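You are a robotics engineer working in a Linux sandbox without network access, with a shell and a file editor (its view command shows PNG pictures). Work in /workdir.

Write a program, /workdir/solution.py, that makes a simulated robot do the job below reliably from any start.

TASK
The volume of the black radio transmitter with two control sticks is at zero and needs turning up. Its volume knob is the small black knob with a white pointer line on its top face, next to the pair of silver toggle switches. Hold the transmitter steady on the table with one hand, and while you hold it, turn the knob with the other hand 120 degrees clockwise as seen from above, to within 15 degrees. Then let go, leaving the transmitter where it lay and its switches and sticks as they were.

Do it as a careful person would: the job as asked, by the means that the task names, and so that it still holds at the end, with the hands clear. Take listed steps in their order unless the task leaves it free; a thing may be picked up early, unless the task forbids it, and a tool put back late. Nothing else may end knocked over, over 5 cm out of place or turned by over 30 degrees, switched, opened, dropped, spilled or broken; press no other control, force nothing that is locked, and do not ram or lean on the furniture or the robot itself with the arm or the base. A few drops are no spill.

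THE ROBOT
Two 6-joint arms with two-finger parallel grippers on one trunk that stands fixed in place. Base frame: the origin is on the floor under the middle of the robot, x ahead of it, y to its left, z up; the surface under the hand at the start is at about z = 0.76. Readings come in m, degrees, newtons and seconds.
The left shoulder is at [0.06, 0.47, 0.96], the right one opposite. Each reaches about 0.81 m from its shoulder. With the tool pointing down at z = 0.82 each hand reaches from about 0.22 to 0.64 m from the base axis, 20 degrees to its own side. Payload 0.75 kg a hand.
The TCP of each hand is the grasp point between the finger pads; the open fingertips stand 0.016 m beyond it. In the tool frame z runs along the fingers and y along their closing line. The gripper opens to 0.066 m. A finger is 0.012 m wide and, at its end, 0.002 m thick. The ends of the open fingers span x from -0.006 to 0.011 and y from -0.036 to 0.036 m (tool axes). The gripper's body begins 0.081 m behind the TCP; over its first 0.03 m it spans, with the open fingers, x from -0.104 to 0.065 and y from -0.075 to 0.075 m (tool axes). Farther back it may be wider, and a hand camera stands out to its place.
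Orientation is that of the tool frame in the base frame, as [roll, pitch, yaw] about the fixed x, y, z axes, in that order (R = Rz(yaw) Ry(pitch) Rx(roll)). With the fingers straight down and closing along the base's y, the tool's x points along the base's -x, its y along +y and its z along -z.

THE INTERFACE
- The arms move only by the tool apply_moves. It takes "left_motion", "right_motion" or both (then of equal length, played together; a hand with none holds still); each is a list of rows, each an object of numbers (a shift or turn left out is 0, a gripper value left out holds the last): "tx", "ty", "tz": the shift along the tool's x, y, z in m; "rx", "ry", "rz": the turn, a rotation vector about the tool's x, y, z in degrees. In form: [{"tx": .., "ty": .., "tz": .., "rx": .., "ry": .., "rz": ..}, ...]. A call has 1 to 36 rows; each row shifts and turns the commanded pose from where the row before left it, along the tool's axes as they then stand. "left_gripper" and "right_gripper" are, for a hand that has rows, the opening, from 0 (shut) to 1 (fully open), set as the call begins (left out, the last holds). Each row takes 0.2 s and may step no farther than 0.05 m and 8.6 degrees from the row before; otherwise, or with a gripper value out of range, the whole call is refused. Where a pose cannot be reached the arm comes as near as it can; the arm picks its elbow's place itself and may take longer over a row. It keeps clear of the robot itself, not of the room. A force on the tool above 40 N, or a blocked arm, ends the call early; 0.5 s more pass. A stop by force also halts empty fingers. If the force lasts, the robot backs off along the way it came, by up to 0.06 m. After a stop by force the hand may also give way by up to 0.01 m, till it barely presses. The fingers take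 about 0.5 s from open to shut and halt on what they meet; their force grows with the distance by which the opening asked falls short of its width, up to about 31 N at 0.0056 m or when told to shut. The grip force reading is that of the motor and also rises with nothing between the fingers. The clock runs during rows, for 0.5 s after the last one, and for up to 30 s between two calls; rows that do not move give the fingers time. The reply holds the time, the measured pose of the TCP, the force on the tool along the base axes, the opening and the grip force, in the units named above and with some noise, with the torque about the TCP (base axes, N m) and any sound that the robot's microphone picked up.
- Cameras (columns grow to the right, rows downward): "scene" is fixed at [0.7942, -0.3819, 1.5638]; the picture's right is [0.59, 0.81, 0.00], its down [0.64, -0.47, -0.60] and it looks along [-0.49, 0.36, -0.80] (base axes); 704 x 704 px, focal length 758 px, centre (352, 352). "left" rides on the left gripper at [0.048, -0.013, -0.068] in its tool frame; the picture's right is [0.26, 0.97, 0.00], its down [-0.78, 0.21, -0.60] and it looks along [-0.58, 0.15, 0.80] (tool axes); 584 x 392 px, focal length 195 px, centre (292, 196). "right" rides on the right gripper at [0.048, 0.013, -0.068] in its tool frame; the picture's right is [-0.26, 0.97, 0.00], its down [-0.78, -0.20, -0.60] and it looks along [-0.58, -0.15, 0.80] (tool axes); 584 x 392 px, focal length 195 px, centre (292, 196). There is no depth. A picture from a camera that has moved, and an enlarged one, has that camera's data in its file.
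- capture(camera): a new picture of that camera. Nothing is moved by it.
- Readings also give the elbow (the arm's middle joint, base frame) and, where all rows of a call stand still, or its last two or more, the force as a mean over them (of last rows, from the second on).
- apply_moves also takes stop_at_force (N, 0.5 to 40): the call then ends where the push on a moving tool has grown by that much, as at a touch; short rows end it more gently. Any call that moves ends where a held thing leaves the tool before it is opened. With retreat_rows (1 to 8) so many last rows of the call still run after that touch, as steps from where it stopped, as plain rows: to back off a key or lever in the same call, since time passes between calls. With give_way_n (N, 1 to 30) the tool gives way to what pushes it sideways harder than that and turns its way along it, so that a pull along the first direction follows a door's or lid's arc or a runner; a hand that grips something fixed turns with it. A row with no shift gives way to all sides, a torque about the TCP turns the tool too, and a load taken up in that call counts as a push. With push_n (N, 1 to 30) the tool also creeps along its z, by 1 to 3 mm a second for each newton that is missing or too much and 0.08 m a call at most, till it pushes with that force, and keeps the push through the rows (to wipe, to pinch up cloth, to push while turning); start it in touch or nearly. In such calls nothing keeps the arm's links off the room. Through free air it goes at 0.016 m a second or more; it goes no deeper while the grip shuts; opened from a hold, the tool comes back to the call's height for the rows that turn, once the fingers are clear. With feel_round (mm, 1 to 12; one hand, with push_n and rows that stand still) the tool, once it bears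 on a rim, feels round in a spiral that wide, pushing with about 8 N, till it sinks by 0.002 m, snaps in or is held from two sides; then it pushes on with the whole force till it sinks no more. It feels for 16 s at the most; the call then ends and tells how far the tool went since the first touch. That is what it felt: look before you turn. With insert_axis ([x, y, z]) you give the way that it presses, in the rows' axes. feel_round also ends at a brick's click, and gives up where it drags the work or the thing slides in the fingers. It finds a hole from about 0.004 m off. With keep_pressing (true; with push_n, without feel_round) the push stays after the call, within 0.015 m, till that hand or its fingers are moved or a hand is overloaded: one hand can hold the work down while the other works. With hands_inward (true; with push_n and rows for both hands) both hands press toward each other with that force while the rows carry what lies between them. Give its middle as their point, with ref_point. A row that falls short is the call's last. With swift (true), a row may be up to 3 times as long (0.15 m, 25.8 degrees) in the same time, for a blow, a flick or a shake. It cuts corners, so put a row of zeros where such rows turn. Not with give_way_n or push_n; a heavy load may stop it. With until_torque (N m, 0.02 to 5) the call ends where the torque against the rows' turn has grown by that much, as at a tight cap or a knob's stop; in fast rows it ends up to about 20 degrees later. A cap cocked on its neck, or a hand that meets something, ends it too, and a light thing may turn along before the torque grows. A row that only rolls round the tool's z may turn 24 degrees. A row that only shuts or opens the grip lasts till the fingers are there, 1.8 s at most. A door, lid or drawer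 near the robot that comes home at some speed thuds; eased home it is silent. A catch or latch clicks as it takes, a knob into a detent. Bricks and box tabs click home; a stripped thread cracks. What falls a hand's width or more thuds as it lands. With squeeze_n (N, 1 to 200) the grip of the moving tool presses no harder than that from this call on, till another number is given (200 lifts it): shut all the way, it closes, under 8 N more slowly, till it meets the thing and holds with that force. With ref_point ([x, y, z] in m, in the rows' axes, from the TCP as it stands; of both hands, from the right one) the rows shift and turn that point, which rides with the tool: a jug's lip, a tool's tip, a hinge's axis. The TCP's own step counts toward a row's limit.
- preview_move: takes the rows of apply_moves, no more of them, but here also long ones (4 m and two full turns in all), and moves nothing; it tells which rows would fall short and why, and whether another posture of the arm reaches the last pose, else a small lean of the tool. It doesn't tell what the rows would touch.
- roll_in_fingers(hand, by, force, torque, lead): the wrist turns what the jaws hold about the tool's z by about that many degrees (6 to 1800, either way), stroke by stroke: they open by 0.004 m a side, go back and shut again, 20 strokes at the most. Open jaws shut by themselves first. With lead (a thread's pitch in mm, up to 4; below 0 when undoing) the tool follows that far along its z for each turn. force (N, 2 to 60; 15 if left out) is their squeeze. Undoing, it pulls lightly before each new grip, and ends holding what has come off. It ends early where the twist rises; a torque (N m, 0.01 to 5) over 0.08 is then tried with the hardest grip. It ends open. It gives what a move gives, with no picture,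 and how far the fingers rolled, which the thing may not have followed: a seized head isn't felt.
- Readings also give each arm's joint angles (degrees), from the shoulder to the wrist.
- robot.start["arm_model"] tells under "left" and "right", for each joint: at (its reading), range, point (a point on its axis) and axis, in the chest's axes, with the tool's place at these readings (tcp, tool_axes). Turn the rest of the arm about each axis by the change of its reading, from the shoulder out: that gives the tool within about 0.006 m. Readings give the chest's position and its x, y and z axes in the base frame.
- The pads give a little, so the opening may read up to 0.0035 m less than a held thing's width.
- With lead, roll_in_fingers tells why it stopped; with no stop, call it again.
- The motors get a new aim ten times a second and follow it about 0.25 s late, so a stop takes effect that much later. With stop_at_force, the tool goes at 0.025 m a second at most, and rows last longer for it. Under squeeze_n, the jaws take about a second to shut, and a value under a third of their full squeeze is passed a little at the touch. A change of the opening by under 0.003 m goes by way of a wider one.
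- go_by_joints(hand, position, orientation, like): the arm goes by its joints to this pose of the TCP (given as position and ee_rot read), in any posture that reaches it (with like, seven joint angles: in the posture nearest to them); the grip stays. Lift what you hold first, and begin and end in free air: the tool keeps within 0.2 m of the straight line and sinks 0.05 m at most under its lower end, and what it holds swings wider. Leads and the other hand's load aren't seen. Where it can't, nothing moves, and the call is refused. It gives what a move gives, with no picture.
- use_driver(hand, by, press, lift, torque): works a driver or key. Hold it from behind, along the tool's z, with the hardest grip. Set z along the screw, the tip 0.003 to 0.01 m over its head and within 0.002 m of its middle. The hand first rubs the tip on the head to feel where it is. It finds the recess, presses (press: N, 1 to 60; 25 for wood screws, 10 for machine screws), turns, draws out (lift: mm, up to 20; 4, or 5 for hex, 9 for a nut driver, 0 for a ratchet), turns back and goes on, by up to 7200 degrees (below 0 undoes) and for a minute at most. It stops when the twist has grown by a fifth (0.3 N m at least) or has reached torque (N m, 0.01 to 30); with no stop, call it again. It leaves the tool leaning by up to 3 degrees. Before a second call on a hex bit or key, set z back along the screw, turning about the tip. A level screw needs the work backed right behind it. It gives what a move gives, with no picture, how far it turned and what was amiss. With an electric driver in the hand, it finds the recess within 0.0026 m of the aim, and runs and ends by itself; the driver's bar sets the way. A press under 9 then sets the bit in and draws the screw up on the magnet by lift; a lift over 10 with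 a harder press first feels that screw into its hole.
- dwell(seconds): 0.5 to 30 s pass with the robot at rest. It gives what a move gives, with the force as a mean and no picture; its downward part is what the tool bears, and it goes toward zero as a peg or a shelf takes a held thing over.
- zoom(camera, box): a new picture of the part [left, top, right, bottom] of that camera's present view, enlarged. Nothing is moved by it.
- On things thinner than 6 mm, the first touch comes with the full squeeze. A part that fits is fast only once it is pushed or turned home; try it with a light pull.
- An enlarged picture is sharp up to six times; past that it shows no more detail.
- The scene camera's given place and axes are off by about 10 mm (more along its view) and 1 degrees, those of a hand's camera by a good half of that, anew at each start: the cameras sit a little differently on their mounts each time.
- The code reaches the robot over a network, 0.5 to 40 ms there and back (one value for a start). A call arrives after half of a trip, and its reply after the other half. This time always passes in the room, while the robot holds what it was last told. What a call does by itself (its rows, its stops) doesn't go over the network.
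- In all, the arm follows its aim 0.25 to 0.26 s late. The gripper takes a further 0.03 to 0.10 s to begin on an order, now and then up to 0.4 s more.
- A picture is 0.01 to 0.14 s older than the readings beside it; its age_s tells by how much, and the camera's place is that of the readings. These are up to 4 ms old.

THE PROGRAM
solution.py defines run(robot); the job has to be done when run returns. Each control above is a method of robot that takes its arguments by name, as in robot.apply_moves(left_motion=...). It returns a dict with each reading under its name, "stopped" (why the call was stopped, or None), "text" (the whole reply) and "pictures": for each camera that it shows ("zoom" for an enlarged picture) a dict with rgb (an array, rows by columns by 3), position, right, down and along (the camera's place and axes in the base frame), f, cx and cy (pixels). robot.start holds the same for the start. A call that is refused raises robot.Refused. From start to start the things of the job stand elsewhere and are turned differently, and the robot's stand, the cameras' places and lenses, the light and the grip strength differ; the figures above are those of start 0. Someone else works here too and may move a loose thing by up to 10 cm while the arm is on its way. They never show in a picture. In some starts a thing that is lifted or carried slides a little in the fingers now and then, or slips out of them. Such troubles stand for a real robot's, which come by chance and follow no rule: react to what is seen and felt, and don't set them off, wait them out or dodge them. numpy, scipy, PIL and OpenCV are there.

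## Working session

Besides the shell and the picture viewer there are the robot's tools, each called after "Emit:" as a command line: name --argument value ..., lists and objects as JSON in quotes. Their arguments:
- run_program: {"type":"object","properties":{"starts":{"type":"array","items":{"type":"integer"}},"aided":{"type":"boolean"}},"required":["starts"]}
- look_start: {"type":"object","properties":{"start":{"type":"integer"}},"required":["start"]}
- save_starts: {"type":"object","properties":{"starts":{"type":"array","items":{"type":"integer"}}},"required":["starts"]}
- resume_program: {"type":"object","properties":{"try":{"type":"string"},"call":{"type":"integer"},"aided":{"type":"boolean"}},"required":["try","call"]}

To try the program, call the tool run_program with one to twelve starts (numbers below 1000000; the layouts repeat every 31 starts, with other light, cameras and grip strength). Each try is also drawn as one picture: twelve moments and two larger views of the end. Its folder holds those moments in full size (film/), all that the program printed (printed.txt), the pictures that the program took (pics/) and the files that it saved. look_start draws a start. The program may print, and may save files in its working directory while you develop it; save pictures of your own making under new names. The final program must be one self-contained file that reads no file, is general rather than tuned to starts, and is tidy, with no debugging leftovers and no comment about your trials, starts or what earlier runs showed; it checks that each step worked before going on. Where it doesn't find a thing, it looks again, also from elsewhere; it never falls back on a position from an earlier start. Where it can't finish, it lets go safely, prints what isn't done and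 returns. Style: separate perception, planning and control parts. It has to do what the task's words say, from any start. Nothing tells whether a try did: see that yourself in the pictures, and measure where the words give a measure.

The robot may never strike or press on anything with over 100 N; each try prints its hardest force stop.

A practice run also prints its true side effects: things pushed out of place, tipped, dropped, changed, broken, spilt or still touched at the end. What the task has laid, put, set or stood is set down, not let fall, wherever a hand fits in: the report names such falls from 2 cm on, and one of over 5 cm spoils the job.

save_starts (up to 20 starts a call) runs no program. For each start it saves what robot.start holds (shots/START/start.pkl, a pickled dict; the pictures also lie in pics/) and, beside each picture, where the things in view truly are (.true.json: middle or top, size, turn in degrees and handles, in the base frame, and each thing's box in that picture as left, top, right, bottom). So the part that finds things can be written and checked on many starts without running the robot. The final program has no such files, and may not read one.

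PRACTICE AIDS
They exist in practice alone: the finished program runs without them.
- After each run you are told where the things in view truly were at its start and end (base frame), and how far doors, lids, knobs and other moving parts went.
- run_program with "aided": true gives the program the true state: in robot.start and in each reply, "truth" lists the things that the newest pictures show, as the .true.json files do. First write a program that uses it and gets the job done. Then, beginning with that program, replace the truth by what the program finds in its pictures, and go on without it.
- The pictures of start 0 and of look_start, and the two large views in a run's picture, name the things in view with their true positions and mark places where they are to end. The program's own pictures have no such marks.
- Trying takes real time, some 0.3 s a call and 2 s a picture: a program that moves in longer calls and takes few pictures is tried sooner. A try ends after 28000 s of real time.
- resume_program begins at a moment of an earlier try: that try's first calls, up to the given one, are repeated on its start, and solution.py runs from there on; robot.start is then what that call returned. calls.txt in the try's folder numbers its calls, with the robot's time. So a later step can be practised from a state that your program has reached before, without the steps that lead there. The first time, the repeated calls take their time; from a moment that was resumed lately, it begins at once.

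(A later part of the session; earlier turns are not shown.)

View /workdir/pics/survey0.png

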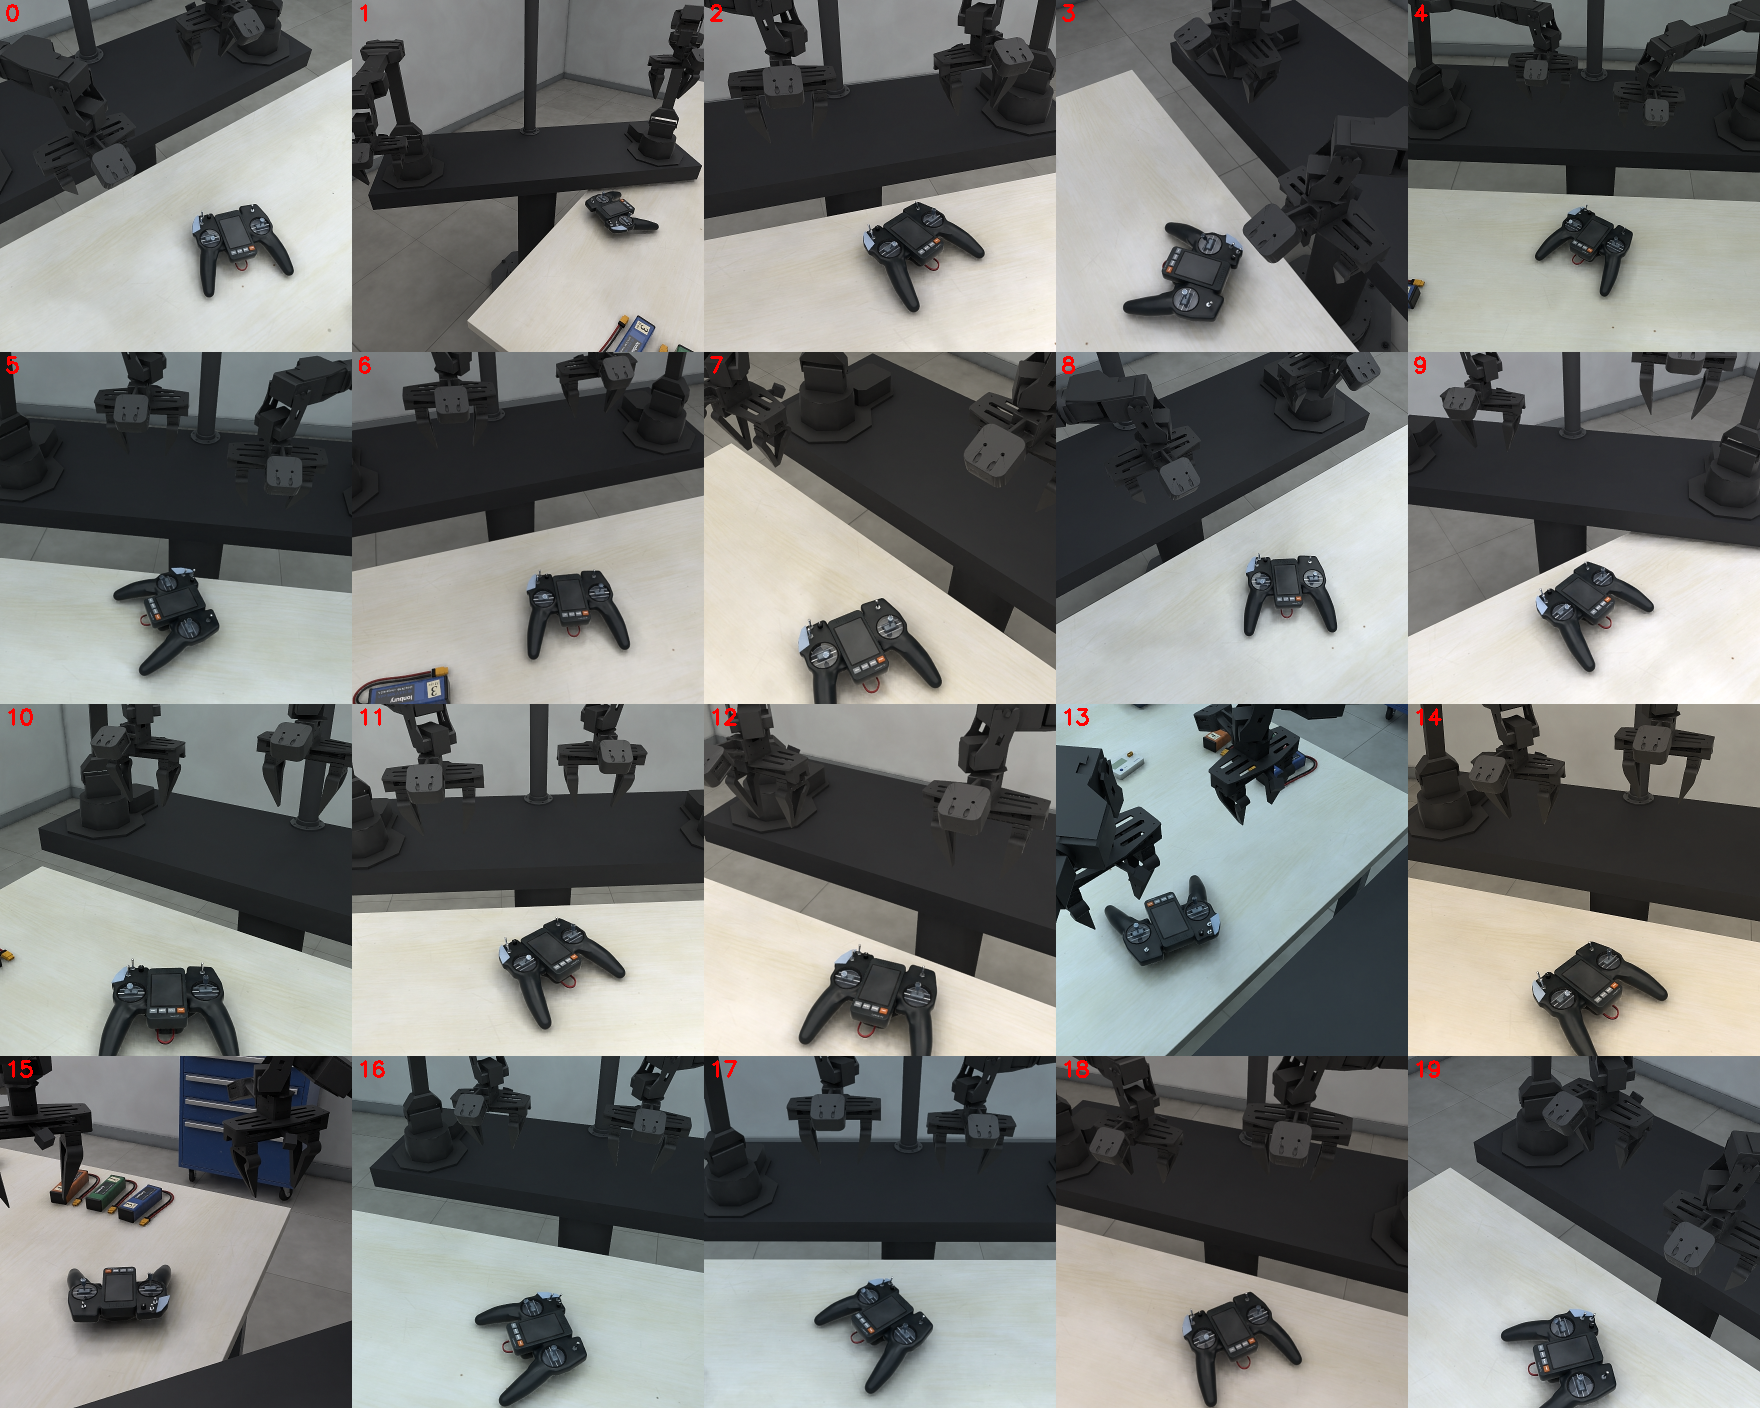

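View /workdir/pics/survey1.png

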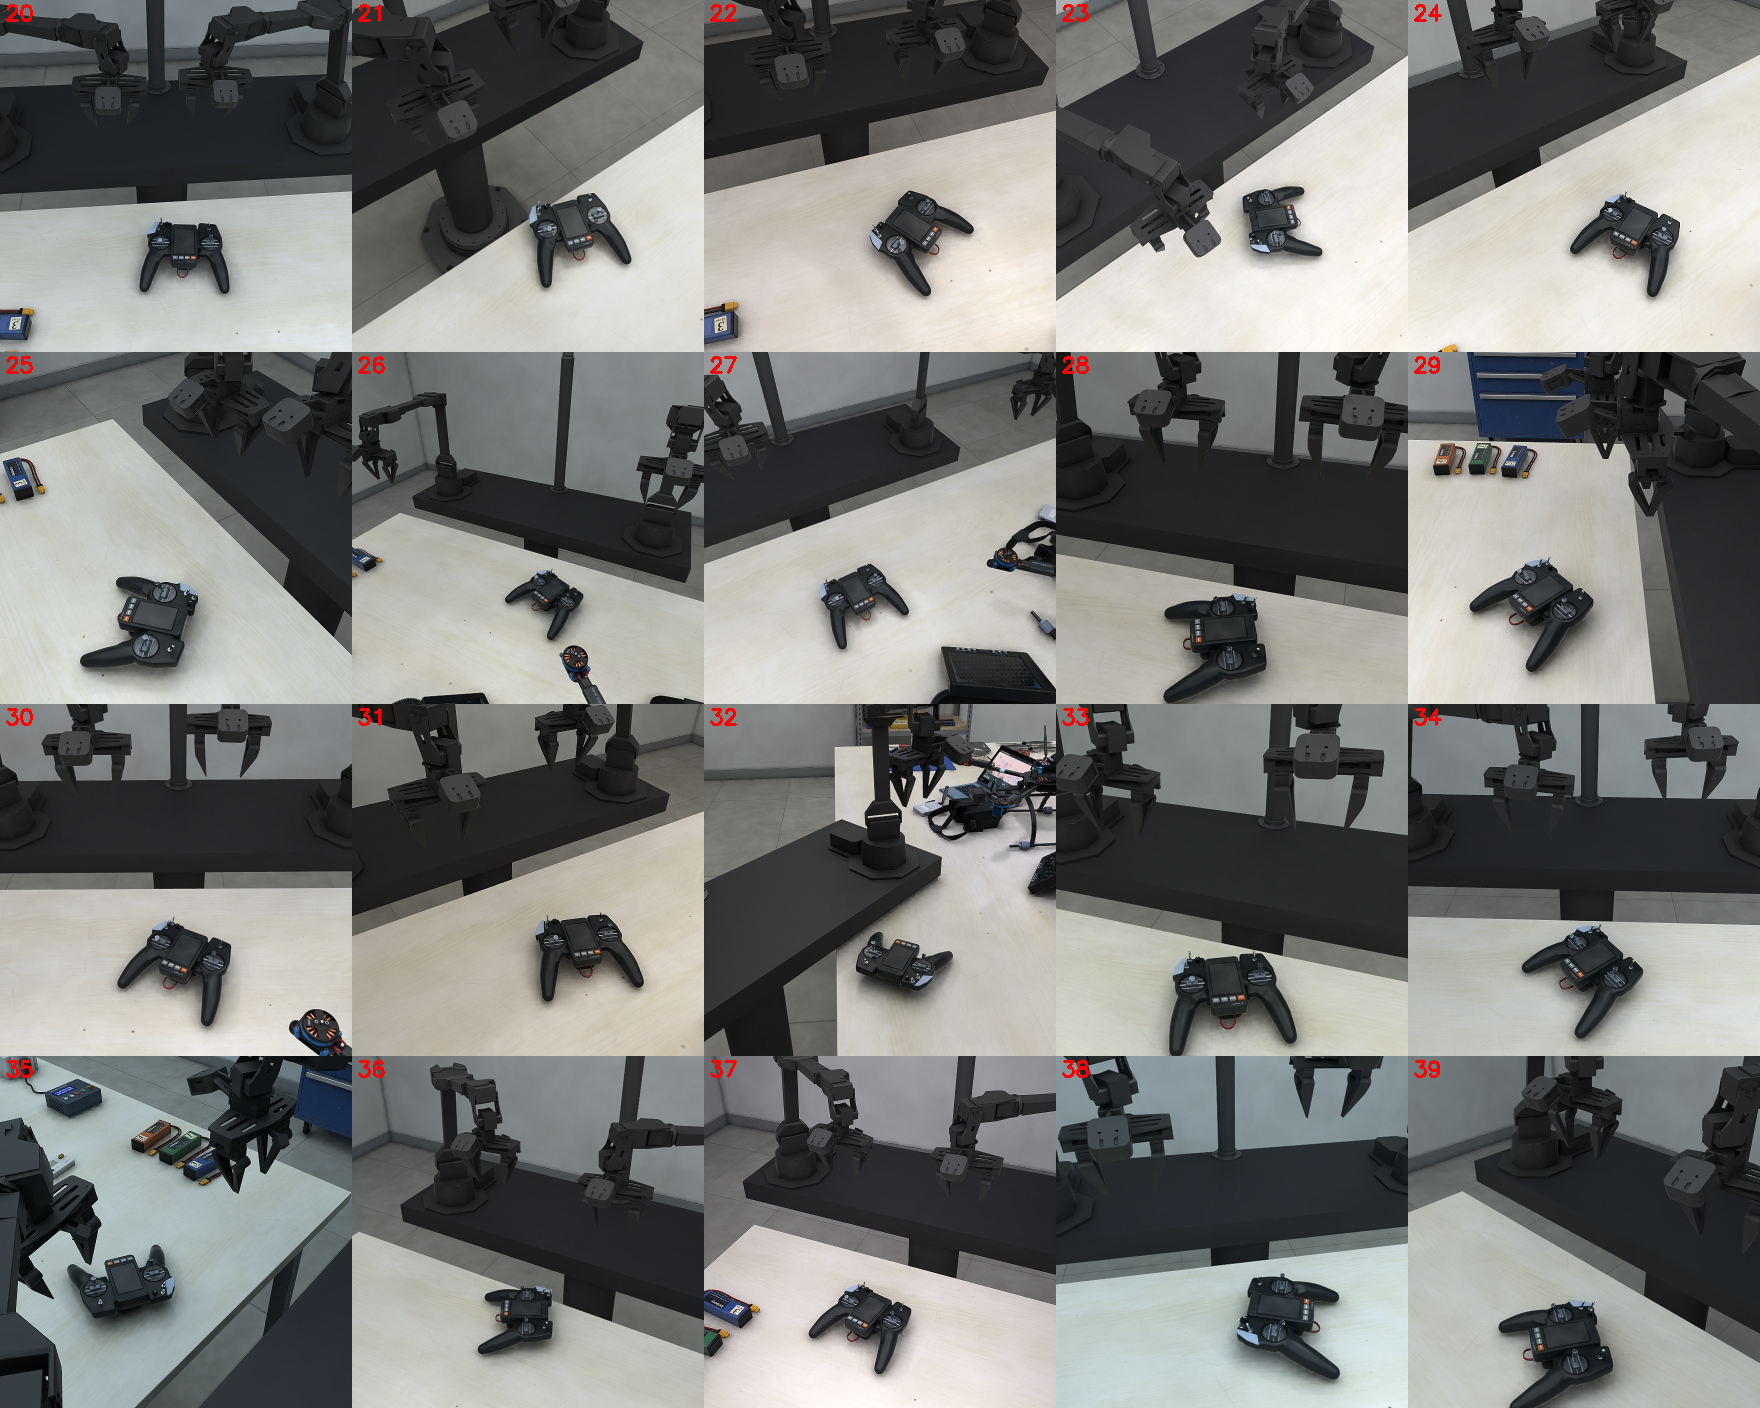

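```bash
cd /workdir; cat > solution.py <<'E'
import numpy as np, pickle
from scipy.spatial.transform import Rotation as Ro
def proj(p,X):
    d=np.asarray(X)-p['position']; z=d@p['along']
    return np.array([p['cx']+p['f']*(d@p['right'])/z,p['cy']+p['f']*(d@p['down'])/z])
def run(robot):
    s=robot.start
    tr={t['name']:t for t in s['truth']} if isinstance(s['truth'],list) else s['truth']
    print(type(s['truth']), list(tr))
    p=s['pictures']['scene']
    T=tr['radio transmitter']; K=tr['transmitter volume knob']
    b=T['box']; c=[(b[0]+b[2])/2,(b[1]+b[3])/2]; h=max(b[2]-b[0],b[3]-b[1])/2+10
    r=robot.zoom(camera='scene',box=[c[0]-h,c[1]-h,c[0]+h,c[1]+h])
    print(r['text']); print({k:(v if k!='rgb' else v.shape) for k,v in r['pictures']['zoom'].items()})
    c=proj(p,K['centre']); h=58
    r=robot.zoom(camera='scene',box=[c[0]-h,c[1]-h,c[0]+h,c[1]+h])
    print(r['text']); print({k:(v if k!='rgb' else v.shape) for k,v in r['pictures']['zoom'].items()})
    h=25
    r=robot.zoom(camera='scene',box=[c[0]-h,c[1]-h,c[0]+h,c[1]+h])
    print(r['text']); print({k:(v if k!='rgb' else v.shape) for k,v in r['pictures']['zoom'].items()})
    r=robot.apply_moves(right_motion=[{}],right_gripper=0.0)
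    print(r['text'], list(r['pictures']))
    r=robot.capture(camera='right')
    print(r['text'])
    r=robot.zoom(camera='right',box=[200,100,380,220])
    print({k:(v if k!='rgb' else v.shape) for k,v in r['pictures']['zoom'].items()})
E
```

```text
(no output)
```

Emit:
run_program --starts '[12]' --aided true

```text
start 12: the program crashed; ended at 0 s after 0 calls; force stops 0; side effects: none; picture: runs/003_start12/film.png
truly, at the start (base frame, m): radio transmitter middle [0.436, 0.013, 0.786], turned 99.0 degrees; transmitter volume knob middle [0.367, -0.043, 0.815], turned to 0.0 degrees (shut 0.0, open 240.0); pitch stick middle [0.401, 0.068, 0.83], turned to 0.0 degrees (shut 0.0, open 25.0); transmitter backlight switch middle [0.357, 0.059, 0.82], turned to -22.0 degrees (shut -22.0, open 22.0); roll gimbal middle [0.401, 0.068, 0.811], turned to -0.0 degrees (shut 0.0, open 25.0); transmitter power button middle [0.456, 0.036, 0.816], slid to -0.0 (shut 0.0, open 0.001); transmitter mode switch middle [0.379, -0.062, 0.82], turned to -22.0 degrees (shut -22.0, open 22.0); transmitter arm switch middle [0.362, -0.058, 0.82], turned to -22.0 degrees (shut -22.0, open 22.0); transmitter bind button middle [0.458, 0.022, 0.816], slid to -0.0 (shut 0.0, open 0.001); throttle stick middle [0.43, -0.047, 0.828], turned to -25.0 degrees (shut -25.0, open 25.0); transmitter beeper button middle [0.461, 0.008, 0.816], slid to -0.0 (shut 0.0, open 0.001); transmitter calibrate button middle [0.463, -0.005, 0.816], slid to -0.0 (shut 0.0, open 0.001); yaw gimbal middle [0.421, -0.048, 0.811], turned to 0.0 degrees (shut 0.0, open 25.0)
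truly, at the end (base frame, m): radio transmitter middle [0.436, 0.013, 0.786], turned 99.0 degrees; transmitter volume knob middle [0.367, -0.043, 0.815], turned to 0.0 degrees (shut 0.0, open 240.0); pitch stick middle [0.401, 0.068, 0.83], turned to 0.0 degrees (shut 0.0, open 25.0); transmitter backlight switch middle [0.357, 0.059, 0.82], turned to -22.0 degrees (shut -22.0, open 22.0); roll gimbal middle [0.401, 0.068, 0.811], turned to -0.0 degrees (shut 0.0, open 25.0); transmitter power button middle [0.456, 0.036, 0.816], slid to -0.0 (shut 0.0, open 0.001); transmitter mode switch middle [0.379, -0.062, 0.82], turned to -22.0 degrees (shut -22.0, open 22.0); transmitter arm switch middle [0.362, -0.058, 0.82], turned to -22.0 degrees (shut -22.0, open 22.0); transmitter bind button middle [0.458, 0.022, 0.816], slid to -0.0 (shut 0.0, open 0.001); throttle stick middle [0.43, -0.047, 0.828], turned to -25.0 degrees (shut -25.0, open 25.0); transmitter beeper button middle [0.461, 0.008, 0.816], slid to -0.0 (shut 0.0, open 0.001); transmitter calibrate button middle [0.463, -0.005, 0.816], slid to -0.0 (shut 0.0, open 0.001); yaw gimbal middle [0.421, -0.048, 0.811], turned to 0.0 degrees (shut 0.0, open 25.0)
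truly, parts that move: transmitter volume knob turns from 0 (shut) to 240 (open) degrees: 0 at the start, 0 to 0 on the way, 0 at the end; pitch stick turns from 0 (shut) to 25 (open) degrees: 0 at the start, 0 to 0 on the way, 0 at the end; transmitter backlight switch turns from -22 (shut) to 22 (open) degrees: -22 at the start, -22 to -22 on the way, -22 at the end; roll gimbal turns from 0 (shut) to 25 (open) degrees: -0 at the start, -0 to -0 on the way, -0 at the end; transmitter power button slides from 0 (shut) to 1 (open) mm: -0 at the start, -0 to -0 on the way, -0 at the end; transmitter mode switch turns from -22 (shut) to 22 (open) degrees: -22 at the start, -22 to -22 on the way, -22 at the end; transmitter arm switch turns from -22 (shut) to 22 (open) degrees: -22 at the start, -22 to -22 on the way, -22 at the end; transmitter bind button slides from 0 (shut) to 1 (open) mm: -0 at the start, -0 to -0 on the way, -0 at the end
<class 'list'> ['radio transmitter', 'transmitter volume knob', 'pitch stick', 'transmitter backlight switch', 'roll gimbal', 'transmitter power button', 'transmitter mode switch', 'transmitter arm switch', 'transmitter bind button', 'throttle stick', 'transmitter beeper button', 'transmitter calibrate button', 'yaw gimbal']
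Traceback (most recent call last):
  File "solution.py", line 12, in run
    b=T['box']; c=[(b[0]+b[2])/2,(b[1]+b[3])/2]; h=max(b[2]-b[0],b[3]-b[1])/2+10
      ~^^^^^^^
KeyError: 'box'
```

```bash
cd /workdir; sed -i "s/b=T\['box'\]; c=.*/c=proj(p,T['centre']); h=160; print(s['truth'][:2])/" solution.py
```

```text
(no output)
```

Emit:
run_program --starts '[12]' --aided true

```text
start 12: the program crashed; ended at 0 s after 1 calls; force stops 0; side effects: none; picture: runs/004_start12/film.png
truly, at the start (base frame, m): radio transmitter middle [0.436, 0.013, 0.786], turned 99.0 degrees; transmitter volume knob middle [0.367, -0.043, 0.815], turned to 0.0 degrees (shut 0.0, open 240.0); pitch stick middle [0.401, 0.068, 0.83], turned to 0.0 degrees (shut 0.0, open 25.0); transmitter backlight switch middle [0.357, 0.059, 0.82], turned to -22.0 degrees (shut -22.0, open 22.0); roll gimbal middle [0.401, 0.068, 0.811], turned to -0.0 degrees (shut 0.0, open 25.0); transmitter power button middle [0.456, 0.036, 0.816], slid to -0.0 (shut 0.0, open 0.001); transmitter mode switch middle [0.379, -0.062, 0.82], turned to -22.0 degrees (shut -22.0, open 22.0); transmitter arm switch middle [0.362, -0.058, 0.82], turned to -22.0 degrees (shut -22.0, open 22.0); transmitter bind button middle [0.458, 0.022, 0.816], slid to -0.0 (shut 0.0, open 0.001); throttle stick middle [0.43, -0.047, 0.828], turned to -25.0 degrees (shut -25.0, open 25.0); transmitter beeper button middle [0.461, 0.008, 0.816], slid to -0.0 (shut 0.0, open 0.001); transmitter calibrate button middle [0.463, -0.005, 0.816], slid to -0.0 (shut 0.0, open 0.001); yaw gimbal middle [0.421, -0.048, 0.811], turned to 0.0 degrees (shut 0.0, open 25.0)
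truly, at the end (base frame, m): radio transmitter middle [0.436, 0.013, 0.786], turned 99.0 degrees; transmitter volume knob middle [0.367, -0.043, 0.815], turned to 0.0 degrees (shut 0.0, open 240.0); pitch stick middle [0.401, 0.068, 0.83], turned to 0.0 degrees (shut 0.0, open 25.0); transmitter backlight switch middle [0.357, 0.059, 0.82], turned to -22.0 degrees (shut -22.0, open 22.0); roll gimbal middle [0.401, 0.068, 0.811], turned to -0.0 degrees (shut 0.0, open 25.0); transmitter power button middle [0.456, 0.036, 0.816], slid to -0.0 (shut 0.0, open 0.001); transmitter mode switch middle [0.379, -0.062, 0.82], turned to -22.0 degrees (shut -22.0, open 22.0); transmitter arm switch middle [0.362, -0.058, 0.82], turned to -22.0 degrees (shut -22.0, open 22.0); transmitter bind button middle [0.458, 0.022, 0.816], slid to -0.0 (shut 0.0, open 0.001); throttle stick middle [0.43, -0.047, 0.828], turned to -25.0 degrees (shut -25.0, open 25.0); transmitter beeper button middle [0.461, 0.008, 0.816], slid to -0.0 (shut 0.0, open 0.001); transmitter calibrate button middle [0.463, -0.005, 0.816], slid to -0.0 (shut 0.0, open 0.001); yaw gimbal middle [0.421, -0.048, 0.811], turned to 0.0 degrees (shut 0.0, open 25.0)
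truly, parts that move: transmitter volume knob turns from 0 (shut) to 240 (open) degrees: 0 at the start, 0 to 0 on the way, 0 at the end; pitch stick turns from 0 (shut) to 25 (open) degrees: 0 at the start, 0 to 0 on the way, 0 at the end; transmitter backlight switch turns from -22 (shut) to 22 (open) degrees: -22 at the start, -22 to -22 on the way, -22 at the end; roll gimbal turns from 0 (shut) to 25 (open) degrees: -0 at the start, -0 to -0 on the way, -0 at the end; transmitter power button slides from 0 (shut) to 1 (open) mm: -0 at the start, -0 to -0 on the way, -0 at the end; transmitter mode switch turns from -22 (shut) to 22 (open) degrees: -22 at the start, -22 to -22 on the way, -22 at the end; transmitter arm switch turns from -22 (shut) to 22 (open) degrees: -22 at the start, -22 to -22 on the way, -22 at the end; transmitter bind button slides from 0 (shut) to 1 (open) mm: -0 at the start, -0 to -0 on the way, -0 at the end
<class 'list'> ['radio transmitter', 'transmitter volume knob', 'pitch stick', 'transmitter backlight switch', 'roll gimbal', 'transmitter power button', 'transmitter mode switch', 'transmitter arm switch', 'transmitter bind button', 'throttle stick', 'transmitter beeper button', 'transmitter calibrate button', 'yaw gimbal']
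[{'name': 'radio transmitter', 'centre': [0.436, 0.013, 0.786], 'size': [0.218, 0.178, 0.061], 'yaw': 99.0, 'tilt': 0, 'foot_top_z': [0.756, 0.817]}, {'name': 'transmitter volume knob', 'centre': [0.367, -0.043, 0.815], 'handles': [[0.367, -0.043, 0.817]], 'moves': 'turns', 'axis': [0.0, 0.0, -1.0], 'pivot': [0.367, -0.043, 0.812], 'now': 0.0, 'shut_open': [0.0, 240.0]}]
Traceback (most recent call last):
  File "solution.py", line 13, in run
    r=robot.zoom(camera='scene',box=[c[0]-h,c[1]-h,c[0]+h,c[1]+h])
Refused: 784.5342789262074 is not a number from 0 to 704
```

```bash
cd /workdir; cat > lib0.py <<'E'
import numpy as np, pickle, time
from scipy.spatial.transform import Rotation as Ro
np.set_printoptions(precision=4,suppress=True,linewidth=160)
def proj(p,X):
    d=np.asarray(X)-p['position']; z=d@p['along']
    return np.array([p['cx']+p['f']*(d@p['right'])/z,p['cy']+p['f']*(d@p['down'])/z])
def Rz(a): return Ro.from_euler('z',a,degrees=True).as_matrix()
DOWN=np.diag([-1.,1,-1])
def pose(r,h): return np.array(r[h+'_position']),Ro.from_euler('xyz',r[h+'_ee_rot'],degrees=True).as_matrix()
def rows(p0,R0,p1,R1,step=0.03,ang=8.0,n=None):
    rv=Ro.from_matrix(R0.T@R1).as_rotvec(degrees=True)
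    if n is None: n=int(max(1,np.ceil(np.linalg.norm(p1-p0)/step),np.ceil(np.linalg.norm(rv)/ang)))
    out=[];R=R0
    for i in range(n):
        t=R.T@(p1-p0)/n
        out.append(dict(tx=t[0],ty=t[1],tz=t[2],rx=rv[0]/n,ry=rv[1]/n,rz=rv[2]/n))
        R=R@Ro.from_rotvec(rv/n,degrees=True).as_matrix()
    return [{k:float(v) for k,v in o.items()} for o in out]
LOG=[]
class Bot:
    def __init__(s,robot):
        s.r=robot; s.last=robot.start; s.cmd={h:pose(robot.start,h) for h in('left','right')}
        LOG.append(('start',robot.start))
    def call(s,name,**k):
        r=getattr(s.r,name)(**k); LOG.append((name,r))
        if 'left_position' in r: s.last=r
        return r
    def go(s,h,p,R,grip=None,still=0,step=0.03,**k):
        p=np.array(p,float)
        rw=rows(*s.cmd[h],p,R,step=step)+[{}]*still
        if grip is not None: k[h+'_gripper']=grip
        while rw:
            r=s.call('apply_moves',**{h+'_motion':rw[:36]},**k); rw=rw[36:]
        s.cmd[h]=(p,R)
        q,Q=pose(r,h)
        print(h,'err mm',(q-p)*1000,'rot',Ro.from_matrix(Q@R.T).as_rotvec(degrees=True).round(1),'F',r[h+'_force'],'J',r[h+'_joint angles'],r['stopped'])
        return r
    def zoom(s,cam,c,hw,hh=None):
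        W,H=(704,704) if cam=='scene' else (584,392)
        hh=hh or hw
        x=min(max(c[0],hw),W-hw);y=min(max(c[1],hh),H-hh)
        r=s.call('zoom',camera=cam,box=[float(x-hw),float(y-hh),float(x+hw),float(y+hh)])
        return r['pictures']['zoom']
def save():
    pickle.dump(LOG,open('log.pkl','wb'))
def desc(p): return {k:(v if k!='rgb' else v.shape) for k,v in p.items()}
E
cat > exp.py <<'E'
def run(robot):
    b=Bot(robot); s=robot.start
    tr={t['name']:t for t in s['truth']}
    p=s['pictures']['scene']
    T=tr['radio transmitter']; K=tr['transmitter volume knob']
    print(desc(b.zoom('scene',proj(p,T['centre']),150)))
    print(desc(b.zoom('scene',proj(p,K['centre']),58)))
    print(b.last['text'][:300])
    k=np.array(K['centre'])
    b.go('left',[0.3,0.35,1.05],DOWN)
    r=b.go('right',k+[0,0,0.12],DOWN,grip=1.0)
    print(r['text'],list(r['pictures']))
    r=b.call('capture',camera='right'); 
    r=b.go('right',k+[0,0,0.06],DOWN,grip=0.3)
    r=b.call('capture',camera='right');p=r['pictures']['right']
    print(desc(b.zoom('right',proj(p,k),60,40)))
    print(desc(b.zoom('right',proj(p,k),120,80)))
    r=b.call('capture',camera='scene')
    b.zoom('scene',proj(r['pictures']['scene'],k+[0,0,0.05]),120)
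    save()
E
cat lib0.py exp.py > solution.py
```

```text
(no output)
```

Emit:
run_program --starts '[12]' --aided true

```text
start 12: the program ran to its end; ended at 6 s after 11 calls; force stops 0; side effects: none; picture: runs/005_start12/film.png
truly, at the start (base frame, m): radio transmitter middle [0.436, 0.013, 0.786], turned 99.0 degrees; transmitter volume knob middle [0.367, -0.043, 0.815], turned to 0.0 degrees (shut 0.0, open 240.0); pitch stick middle [0.401, 0.068, 0.83], turned to 0.0 degrees (shut 0.0, open 25.0); transmitter backlight switch middle [0.357, 0.059, 0.82], turned to -22.0 degrees (shut -22.0, open 22.0); roll gimbal middle [0.401, 0.068, 0.811], turned to -0.0 degrees (shut 0.0, open 25.0); transmitter power button middle [0.456, 0.036, 0.816], slid to -0.0 (shut 0.0, open 0.001); transmitter mode switch middle [0.379, -0.062, 0.82], turned to -22.0 degrees (shut -22.0, open 22.0); transmitter arm switch middle [0.362, -0.058, 0.82], turned to -22.0 degrees (shut -22.0, open 22.0); transmitter bind button middle [0.458, 0.022, 0.816], slid to -0.0 (shut 0.0, open 0.001); throttle stick middle [0.43, -0.047, 0.828], turned to -25.0 degrees (shut -25.0, open 25.0); transmitter beeper button middle [0.461, 0.008, 0.816], slid to -0.0 (shut 0.0, open 0.001); transmitter calibrate button middle [0.463, -0.005, 0.816], slid to -0.0 (shut 0.0, open 0.001); yaw gimbal middle [0.421, -0.048, 0.811], turned to 0.0 degrees (shut 0.0, open 25.0)
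truly, at the end (base frame, m): radio transmitter middle [0.436, 0.013, 0.786], turned 99.0 degrees; transmitter volume knob middle [0.367, -0.043, 0.815], turned to 0.0 degrees (shut 0.0, open 240.0); transmitter arm switch middle [0.362, -0.058, 0.82], turned to -22.0 degrees (shut -22.0, open 22.0); transmitter mode switch middle [0.379, -0.062, 0.82], turned to -22.0 degrees (shut -22.0, open 22.0); throttle stick middle [0.43, -0.047, 0.828], turned to -25.0 degrees (shut -25.0, open 25.0); yaw gimbal middle [0.421, -0.048, 0.811], turned to 0.0 degrees (shut 0.0, open 25.0); transmitter backlight switch middle [0.357, 0.059, 0.82], turned to -22.0 degrees (shut -22.0, open 22.0); transmitter calibrate button middle [0.463, -0.005, 0.816], slid to -0.0 (shut 0.0, open 0.001); transmitter beeper button middle [0.461, 0.008, 0.816], slid to -0.0 (shut 0.0, open 0.001); pitch stick middle [0.401, 0.068, 0.83], turned to 0.0 degrees (shut 0.0, open 25.0); transmitter bind button middle [0.458, 0.022, 0.816], slid to -0.0 (shut 0.0, open 0.001); transmitter power button middle [0.456, 0.036, 0.816], slid to -0.0 (shut 0.0, open 0.001); roll gimbal middle [0.401, 0.068, 0.811], turned to -0.0 degrees (shut 0.0, open 25.0)
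truly, parts that move: transmitter volume knob turns from 0 (shut) to 240 (open) degrees: 0 at the start, 0 to 0 on the way, 0 at the end; pitch stick turns from 0 (shut) to 25 (open) degrees: 0 at the start, 0 to 0 on the way, 0 at the end; transmitter backlight switch turns from -22 (shut) to 22 (open) degrees: -22 at the start, -22 to -22 on the way, -22 at the end; roll gimbal turns from 0 (shut) to 25 (open) degrees: -0 at the start, -0 to -0 on the way, -0 at the end; transmitter power button slides from 0 (shut) to 1 (open) mm: -0 at the start, -0 to -0 on the way, -0 at the end; transmitter mode switch turns from -22 (shut) to 22 (open) degrees: -22 at the start, -22 to -22 on the way, -22 at the end; transmitter arm switch turns from -22 (shut) to 22 (open) degrees: -22 at the start, -22 to -22 on the way, -22 at the end; transmitter bind button slides from 0 (shut) to 1 (open) mm: -0 at the start, -0 to -0 on the way, -0 at the end
{'position': array([0.8391, 0.2267, 1.4222]), 'right': array([-0.472 ,  0.8816,  0.    ]), 'down': array([ 0.5397,  0.2889, -0.7907]), 'along': array([-0.6971, -0.3732, -0.6122]), 'f': 2144.4, 'cx': 346.6, 'cy': -122.0, 'age_s': 0.034, 'rgb': (704, 704, 3)}
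{'position': array([0.8391, 0.2267, 1.4222]), 'right': array([-0.472 ,  0.8816,  0.    ]), 'down': array([ 0.5397,  0.2889, -0.7907]), 'along': array([-0.6971, -0.3732, -0.6122]), 'f': 5545.9, 'cx': 455.2, 'cy': -668.2, 'age_s': 0.05, 'rgb': (704, 704, 3)}
time: 0.0
left_position: [0.3336, 0.1196, 1.0468]
left_ee_rot: [179.4, -0.5, 180.0]
left_force: [-0.5, -0.1, 0.5]
left_moment: [0.02, 0.02, 0.02]
left_finger_gap: 0.0662
left_grasp_force: 0.3
left_joint angles: [52.0, 17.7, 0.0, 68.7, 0.1, 94.4, 51.9]
left_elbow: [0.1517, 0.3559, 1.229]
right_positi
left err mm [ 0.8 -3.4 -2.9] rot [-0.1  0.4  0.1] F [10.2, -6.1, 5.8] J [26.9, -16.4, 0.0, 109.8, 0.3, 86.9, 26.9] None
right err mm [ 0.1 -2.2  2.4] rot [-0.1 -0.1  0.2] F [-14.2, -20.9, -5.9] J [54.2, 36.3, 0.0, 59.3, -0.1, 84.4, 54.0] None
time: 4.2
left_position: [0.3004, 0.348, 1.0469]
left_ee_rot: [-179.8, -0.3, -179.9]
left_force: [9.1, -6.2, 3.0]
left_moment: [0.13, 0.02, 0.01]
left_finger_gap: 0.0662
left_grasp_force: 0.0
left_joint angles: [26.6, -16.7, 0.0, 110.0, 0.3, 86.9, 26.7]
left_elbow: [0.0353, 0.4816, 1.2633]
right_position: [0.3671, -0.0452, 0.9374]
right_ee_rot: [-179.9, 0.1, -179.8]
right_force: [-14.2, -20.9, -5.9]
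right_moment: [0.28, -0.15, 0.0]
right_finger_gap: 0.0661
right_grasp_force: 0.0
right_joint angles: [54.2, 36.3, 0.0, 59.3, -0.1, 84.4, 54.0]
right_elbow: [0.1909, -0.286, 1.1655]
right joints allow a turn about the tool's z of: [120.0, -230.0]
chest position: [0.0001, -0.0001, 0.9602]
chest axes: [[1.0, 0.0, 0.0], [0.0, 1.0, 0.0], [0.0, 0.0, 1.0]] []
right err mm [2.  0.9 6.3] rot [ 0.2 -0.5  0.2] F [3.7, 4.1, 6.0] J [54.3, 39.1, 0.0, 65.2, -0.3, 75.2, 54.1] None
{'position': array([ 0.3203, -0.0305,  0.9485]), 'right': array([0.2524, 0.9675, 0.0064]), 'down': array([ 0.7715, -0.2052,  0.6022]), 'along': array([ 0.5839, -0.1471, -0.7984]), 'f': 951.0, 'cx': 300.3, 'cy': 489.0, 'age_s': 0.052, 'rgb': (392, 584, 3)}
{'position': array([ 0.3203, -0.0305,  0.9485]), 'right': array([0.2524, 0.9675, 0.0064]), 'down': array([ 0.7715, -0.2052,  0.6022]), 'along': array([ 0.5839, -0.1471, -0.7984]), 'f': 475.5, 'cx': 296.1, 'cy': 342.5, 'age_s': 0.048, 'rgb': (392, 584, 3)}
```

```bash
cd /workdir; ls -R runs/005_start12; cat runs/005_start12/calls.txt | cut -c1-200
cat > mont.py <<'E'
import sys, cv2, numpy as np
# mont.py out cols scale files...
out=sys.argv[1]; cols=int(sys.argv[2]); sc=float(sys.argv[3])
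ims=[cv2.imread(f) for f in sys.argv[4:]]
ims=[cv2.resize(i,None,fx=sc,fy=sc,interpolation=cv2.INTER_AREA if sc<1 else cv2.INTER_CUBIC) for i in ims]
H=max(i.shape[0] for i in ims);W=max(i.shape[1] for i in ims)
R=(len(ims)+cols-1)//cols
g=np.zeros((R*H,cols*W,3),np.uint8)
for k,(i,f) in enumerate(zip(ims,sys.argv[4:])):
    i=i.copy(); cv2.putText(i,f.replace('runs/','').replace('pics/','')[-28:],(4,14),0,0.45,(0,0,255),1)
    g[k//cols*H:k//cols*H+i.shape[0],k%cols*W:k%cols*W+i.shape[1]]=i
cv2.imwrite(out,g)
E
```

```text
runs/005_start12:
calls.txt
film
film.png
log.pkl
pics
printed.txt
solution.py

runs/005_start12/film:
00_0s.png
01_0s.png
02_6s.png
03_6s.png
04_6s.png
05_6s.png
06_6s.png
07_6s.png
08_6s.png
09_6s.png
10_6s.png
11_6s.png

runs/005_start12/pics:
000_left.json
000_left.png
000_right.json
000_right.png
000_scene.json
000_scene.png
001_zoom.json
001_zoom.png
002_zoom.json
002_zoom.png
005_right.json
005_right.png
008_right.json
008_right.png
009_zoom.json
009_zoom.png
010_zoom.json
010_zoom.png
011_scene.json
011_scene.png
012_zoom.json
012_zoom.png
1 0.1 s zoom
2 0.1 s zoom
3 2.3 s apply_moves
4 4.2 s apply_moves
5 4.2 s capture
6 5.7 s apply_moves
7 5.7 s capture
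8 5.7 s zoom
9 5.8 s zoom
10 5.8 s capture
11 5.8 s zoom
```

```bash
cd /workdir; P=runs/005_start12/pics; python3 mont.py pics/m.png 3 1 $P/001_zoom.png $P/002_zoom.png $P/012_zoom.png;  python3 mont.py pics/m2.png 2 1.4 $P/005_right.png $P/008_right.png $P/009_zoom.png $P/010_zoom.png
```

```text
(no output)
```

View /workdir/pics/m.png

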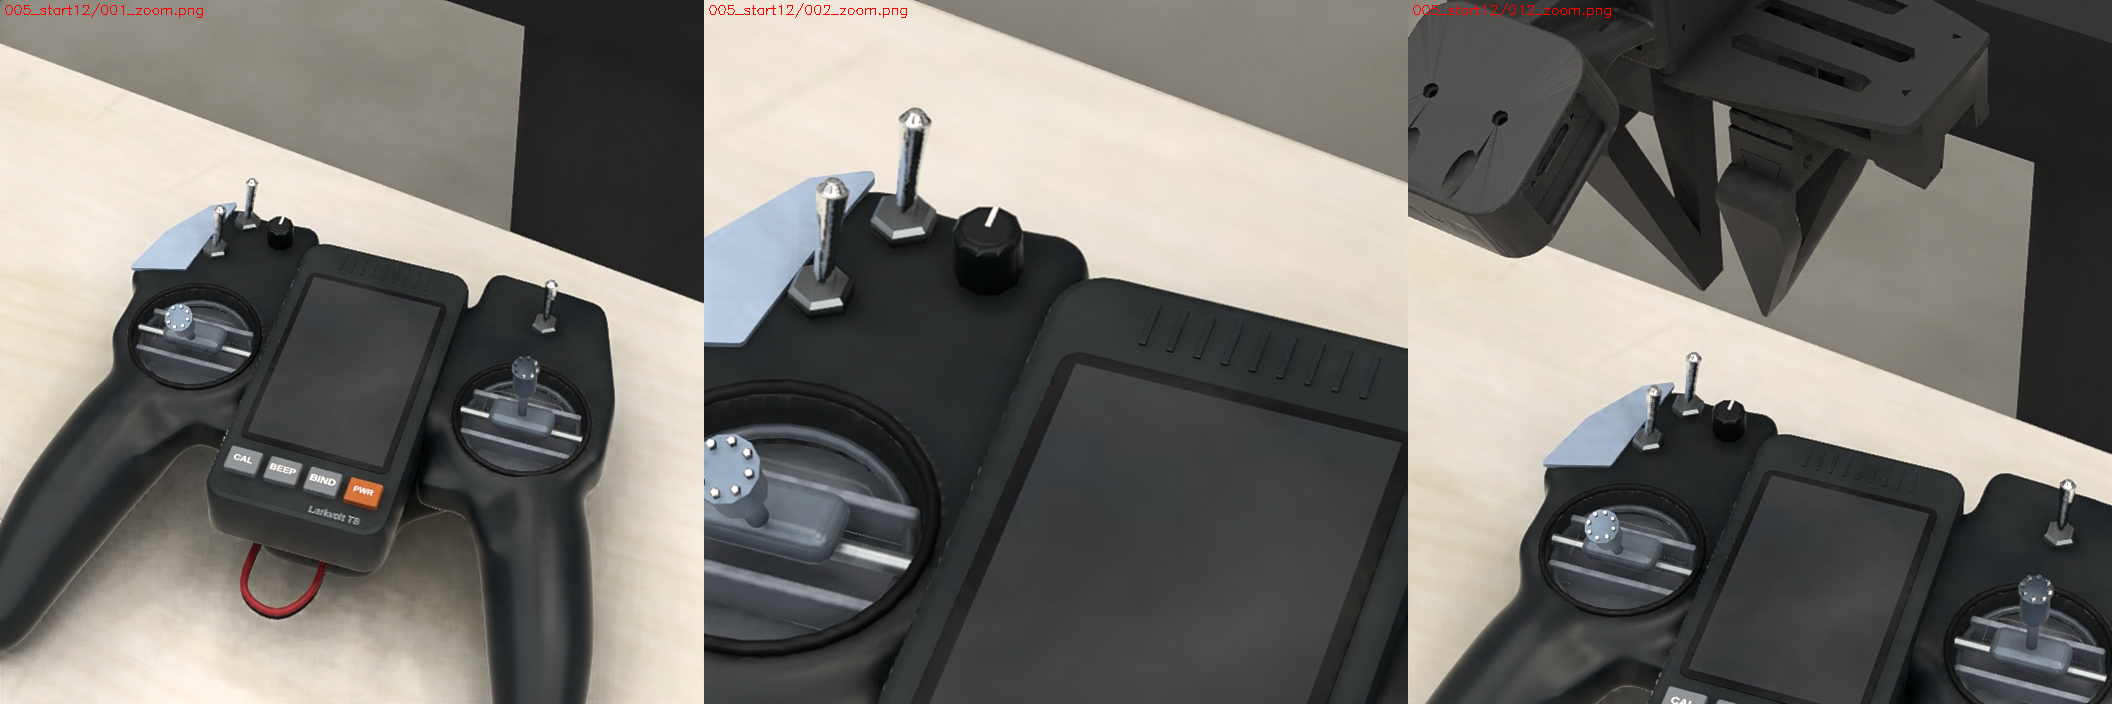

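View /workdir/pics/m2.png

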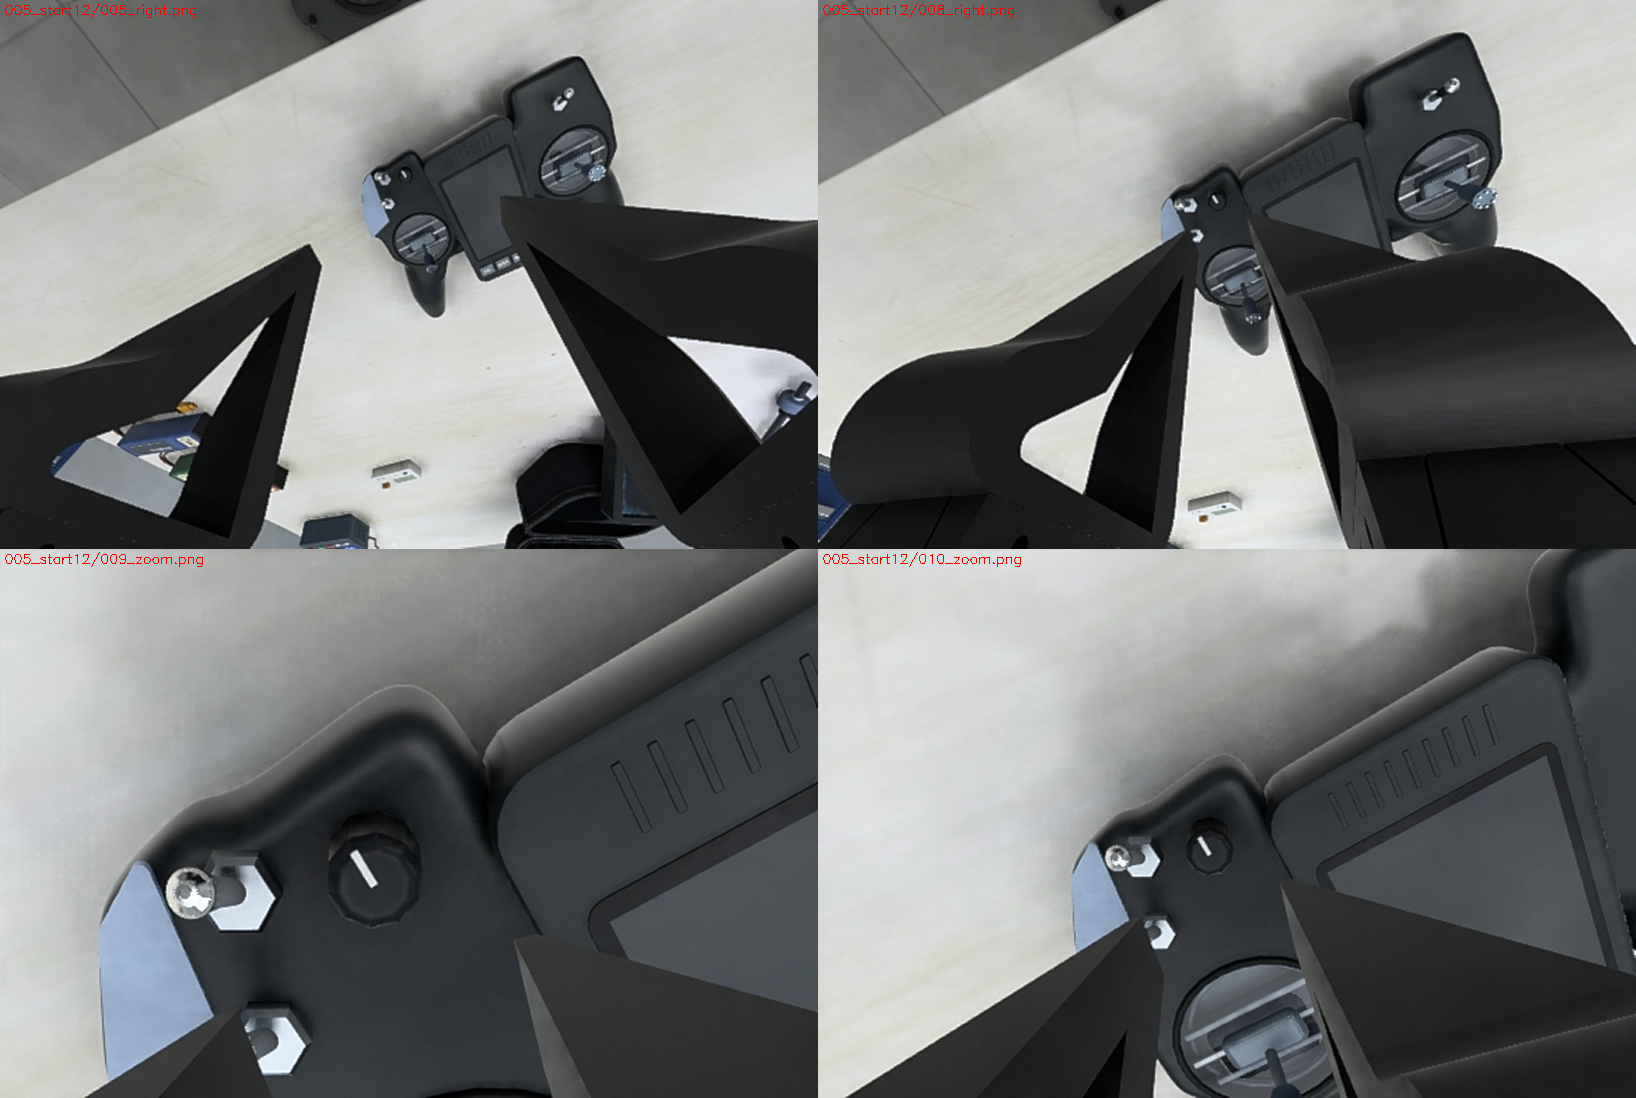

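```bash
cd /workdir; cat > parts.py <<'E'
import json, numpy as np
from scipy.optimize import least_squares
np.set_printoptions(precision=2,suppress=True,linewidth=160)
D=[]
for i in range(31):
    th={}
    for c in ('scene','left','right'):
        for t in json.load(open(f'shots/{i}/pics/000_{c}.true.json'))['things']:
            th.setdefault(t['name'],t)
    T=th['radio transmitter']; pts={}
    for n,t in th.items():
        if any(w in n for w in('transmitter','stick','gimbal')):
            for k in('centre','pivot','handles'):
                if k in t: pts[n+' '+k]=np.ravel(t[k])[:3]
    D.append((T,pts))
names=sorted({n for T,p in D for n in p})
def R(a): a=np.radians(a); return np.array([[np.cos(a),-np.sin(a)],[np.sin(a),np.cos(a)]])
P=np.array([T['centre'][:2]+[T['yaw']] for T,p in D])
for it in range(10):
    M={n:np.mean([R(P[i,2]).T@(p[n][:2]-P[i,:2]) for i,(T,p) in enumerate(D) if n in p],0) for n in names}
    for i,(T,p) in enumerate(D):
        P[i]=least_squares(lambda x:np.concatenate([R(x[2])@M[n]+x[:2]-p[n][:2] for n in p])*1000,P[i],x_scale=[1e-3,1e-3,1]).x
for n in names: print(n,M[n]*1000,np.mean([p[n][2] for T,p in D if n in p]).round(4))
np.save('poses.npy',P); print(np.abs(P[:,2]-[T['yaw'] for T,p in D]).max())
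E
python3 parts.py
```

```text
pitch stick centre [60.2  25.38] 0.83
pitch stick handles [60.2  25.38] 0.833
pitch stick pivot [60.2  25.38] 0.808
radio transmitter centre [0.   0.01] 0.786
roll gimbal centre [60.2  25.38] 0.811
roll gimbal pivot [60.2  25.38] 0.808
throttle stick centre [-58.32  16.05] 0.828
throttle stick handles [-58.2  14.7] 0.831
throttle stick pivot [-58.18  25.3 ] 0.808
transmitter arm switch centre [-58.4   84.32] 0.82
transmitter arm switch handles [-58.43  85.9 ] 0.824
transmitter arm switch pivot [-58.38  81.05] 0.812
transmitter backlight switch centre [58.37 70.18] 0.82
transmitter backlight switch handles [58.37 71.88] 0.824
transmitter backlight switch pivot [58.42 66.97] 0.812
transmitter beeper button centre [ -8.61 -23.43] 0.816
transmitter beeper button handles [ -8.61 -23.43] 0.818
transmitter bind button centre [  5.32 -23.36] 0.816
transmitter bind button handles [  5.32 -23.36] 0.818
transmitter calibrate button centre [-22.26 -23.39] 0.816
transmitter calibrate button handles [-22.26 -23.39] 0.818
transmitter mode switch centre [-64.91  68.22] 0.82
transmitter mode switch handles [-64.8   69.61] 0.824
transmitter mode switch pivot [-64.9   64.87] 0.812
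transmitter power button centre [ 19.19 -23.33] 0.816
transmitter power button handles [ 19.19 -23.33] 0.818
transmitter volume knob centre [-44.    76.77] 0.815
transmitter volume knob handles [-44.    76.77] 0.817
transmitter volume knob pivot [-44.    76.77] 0.812
yaw gimbal centre [-58.18  25.3 ] 0.811
yaw gimbal pivot [-58.18  25.3 ] 0.808
0.5944254784614031
```

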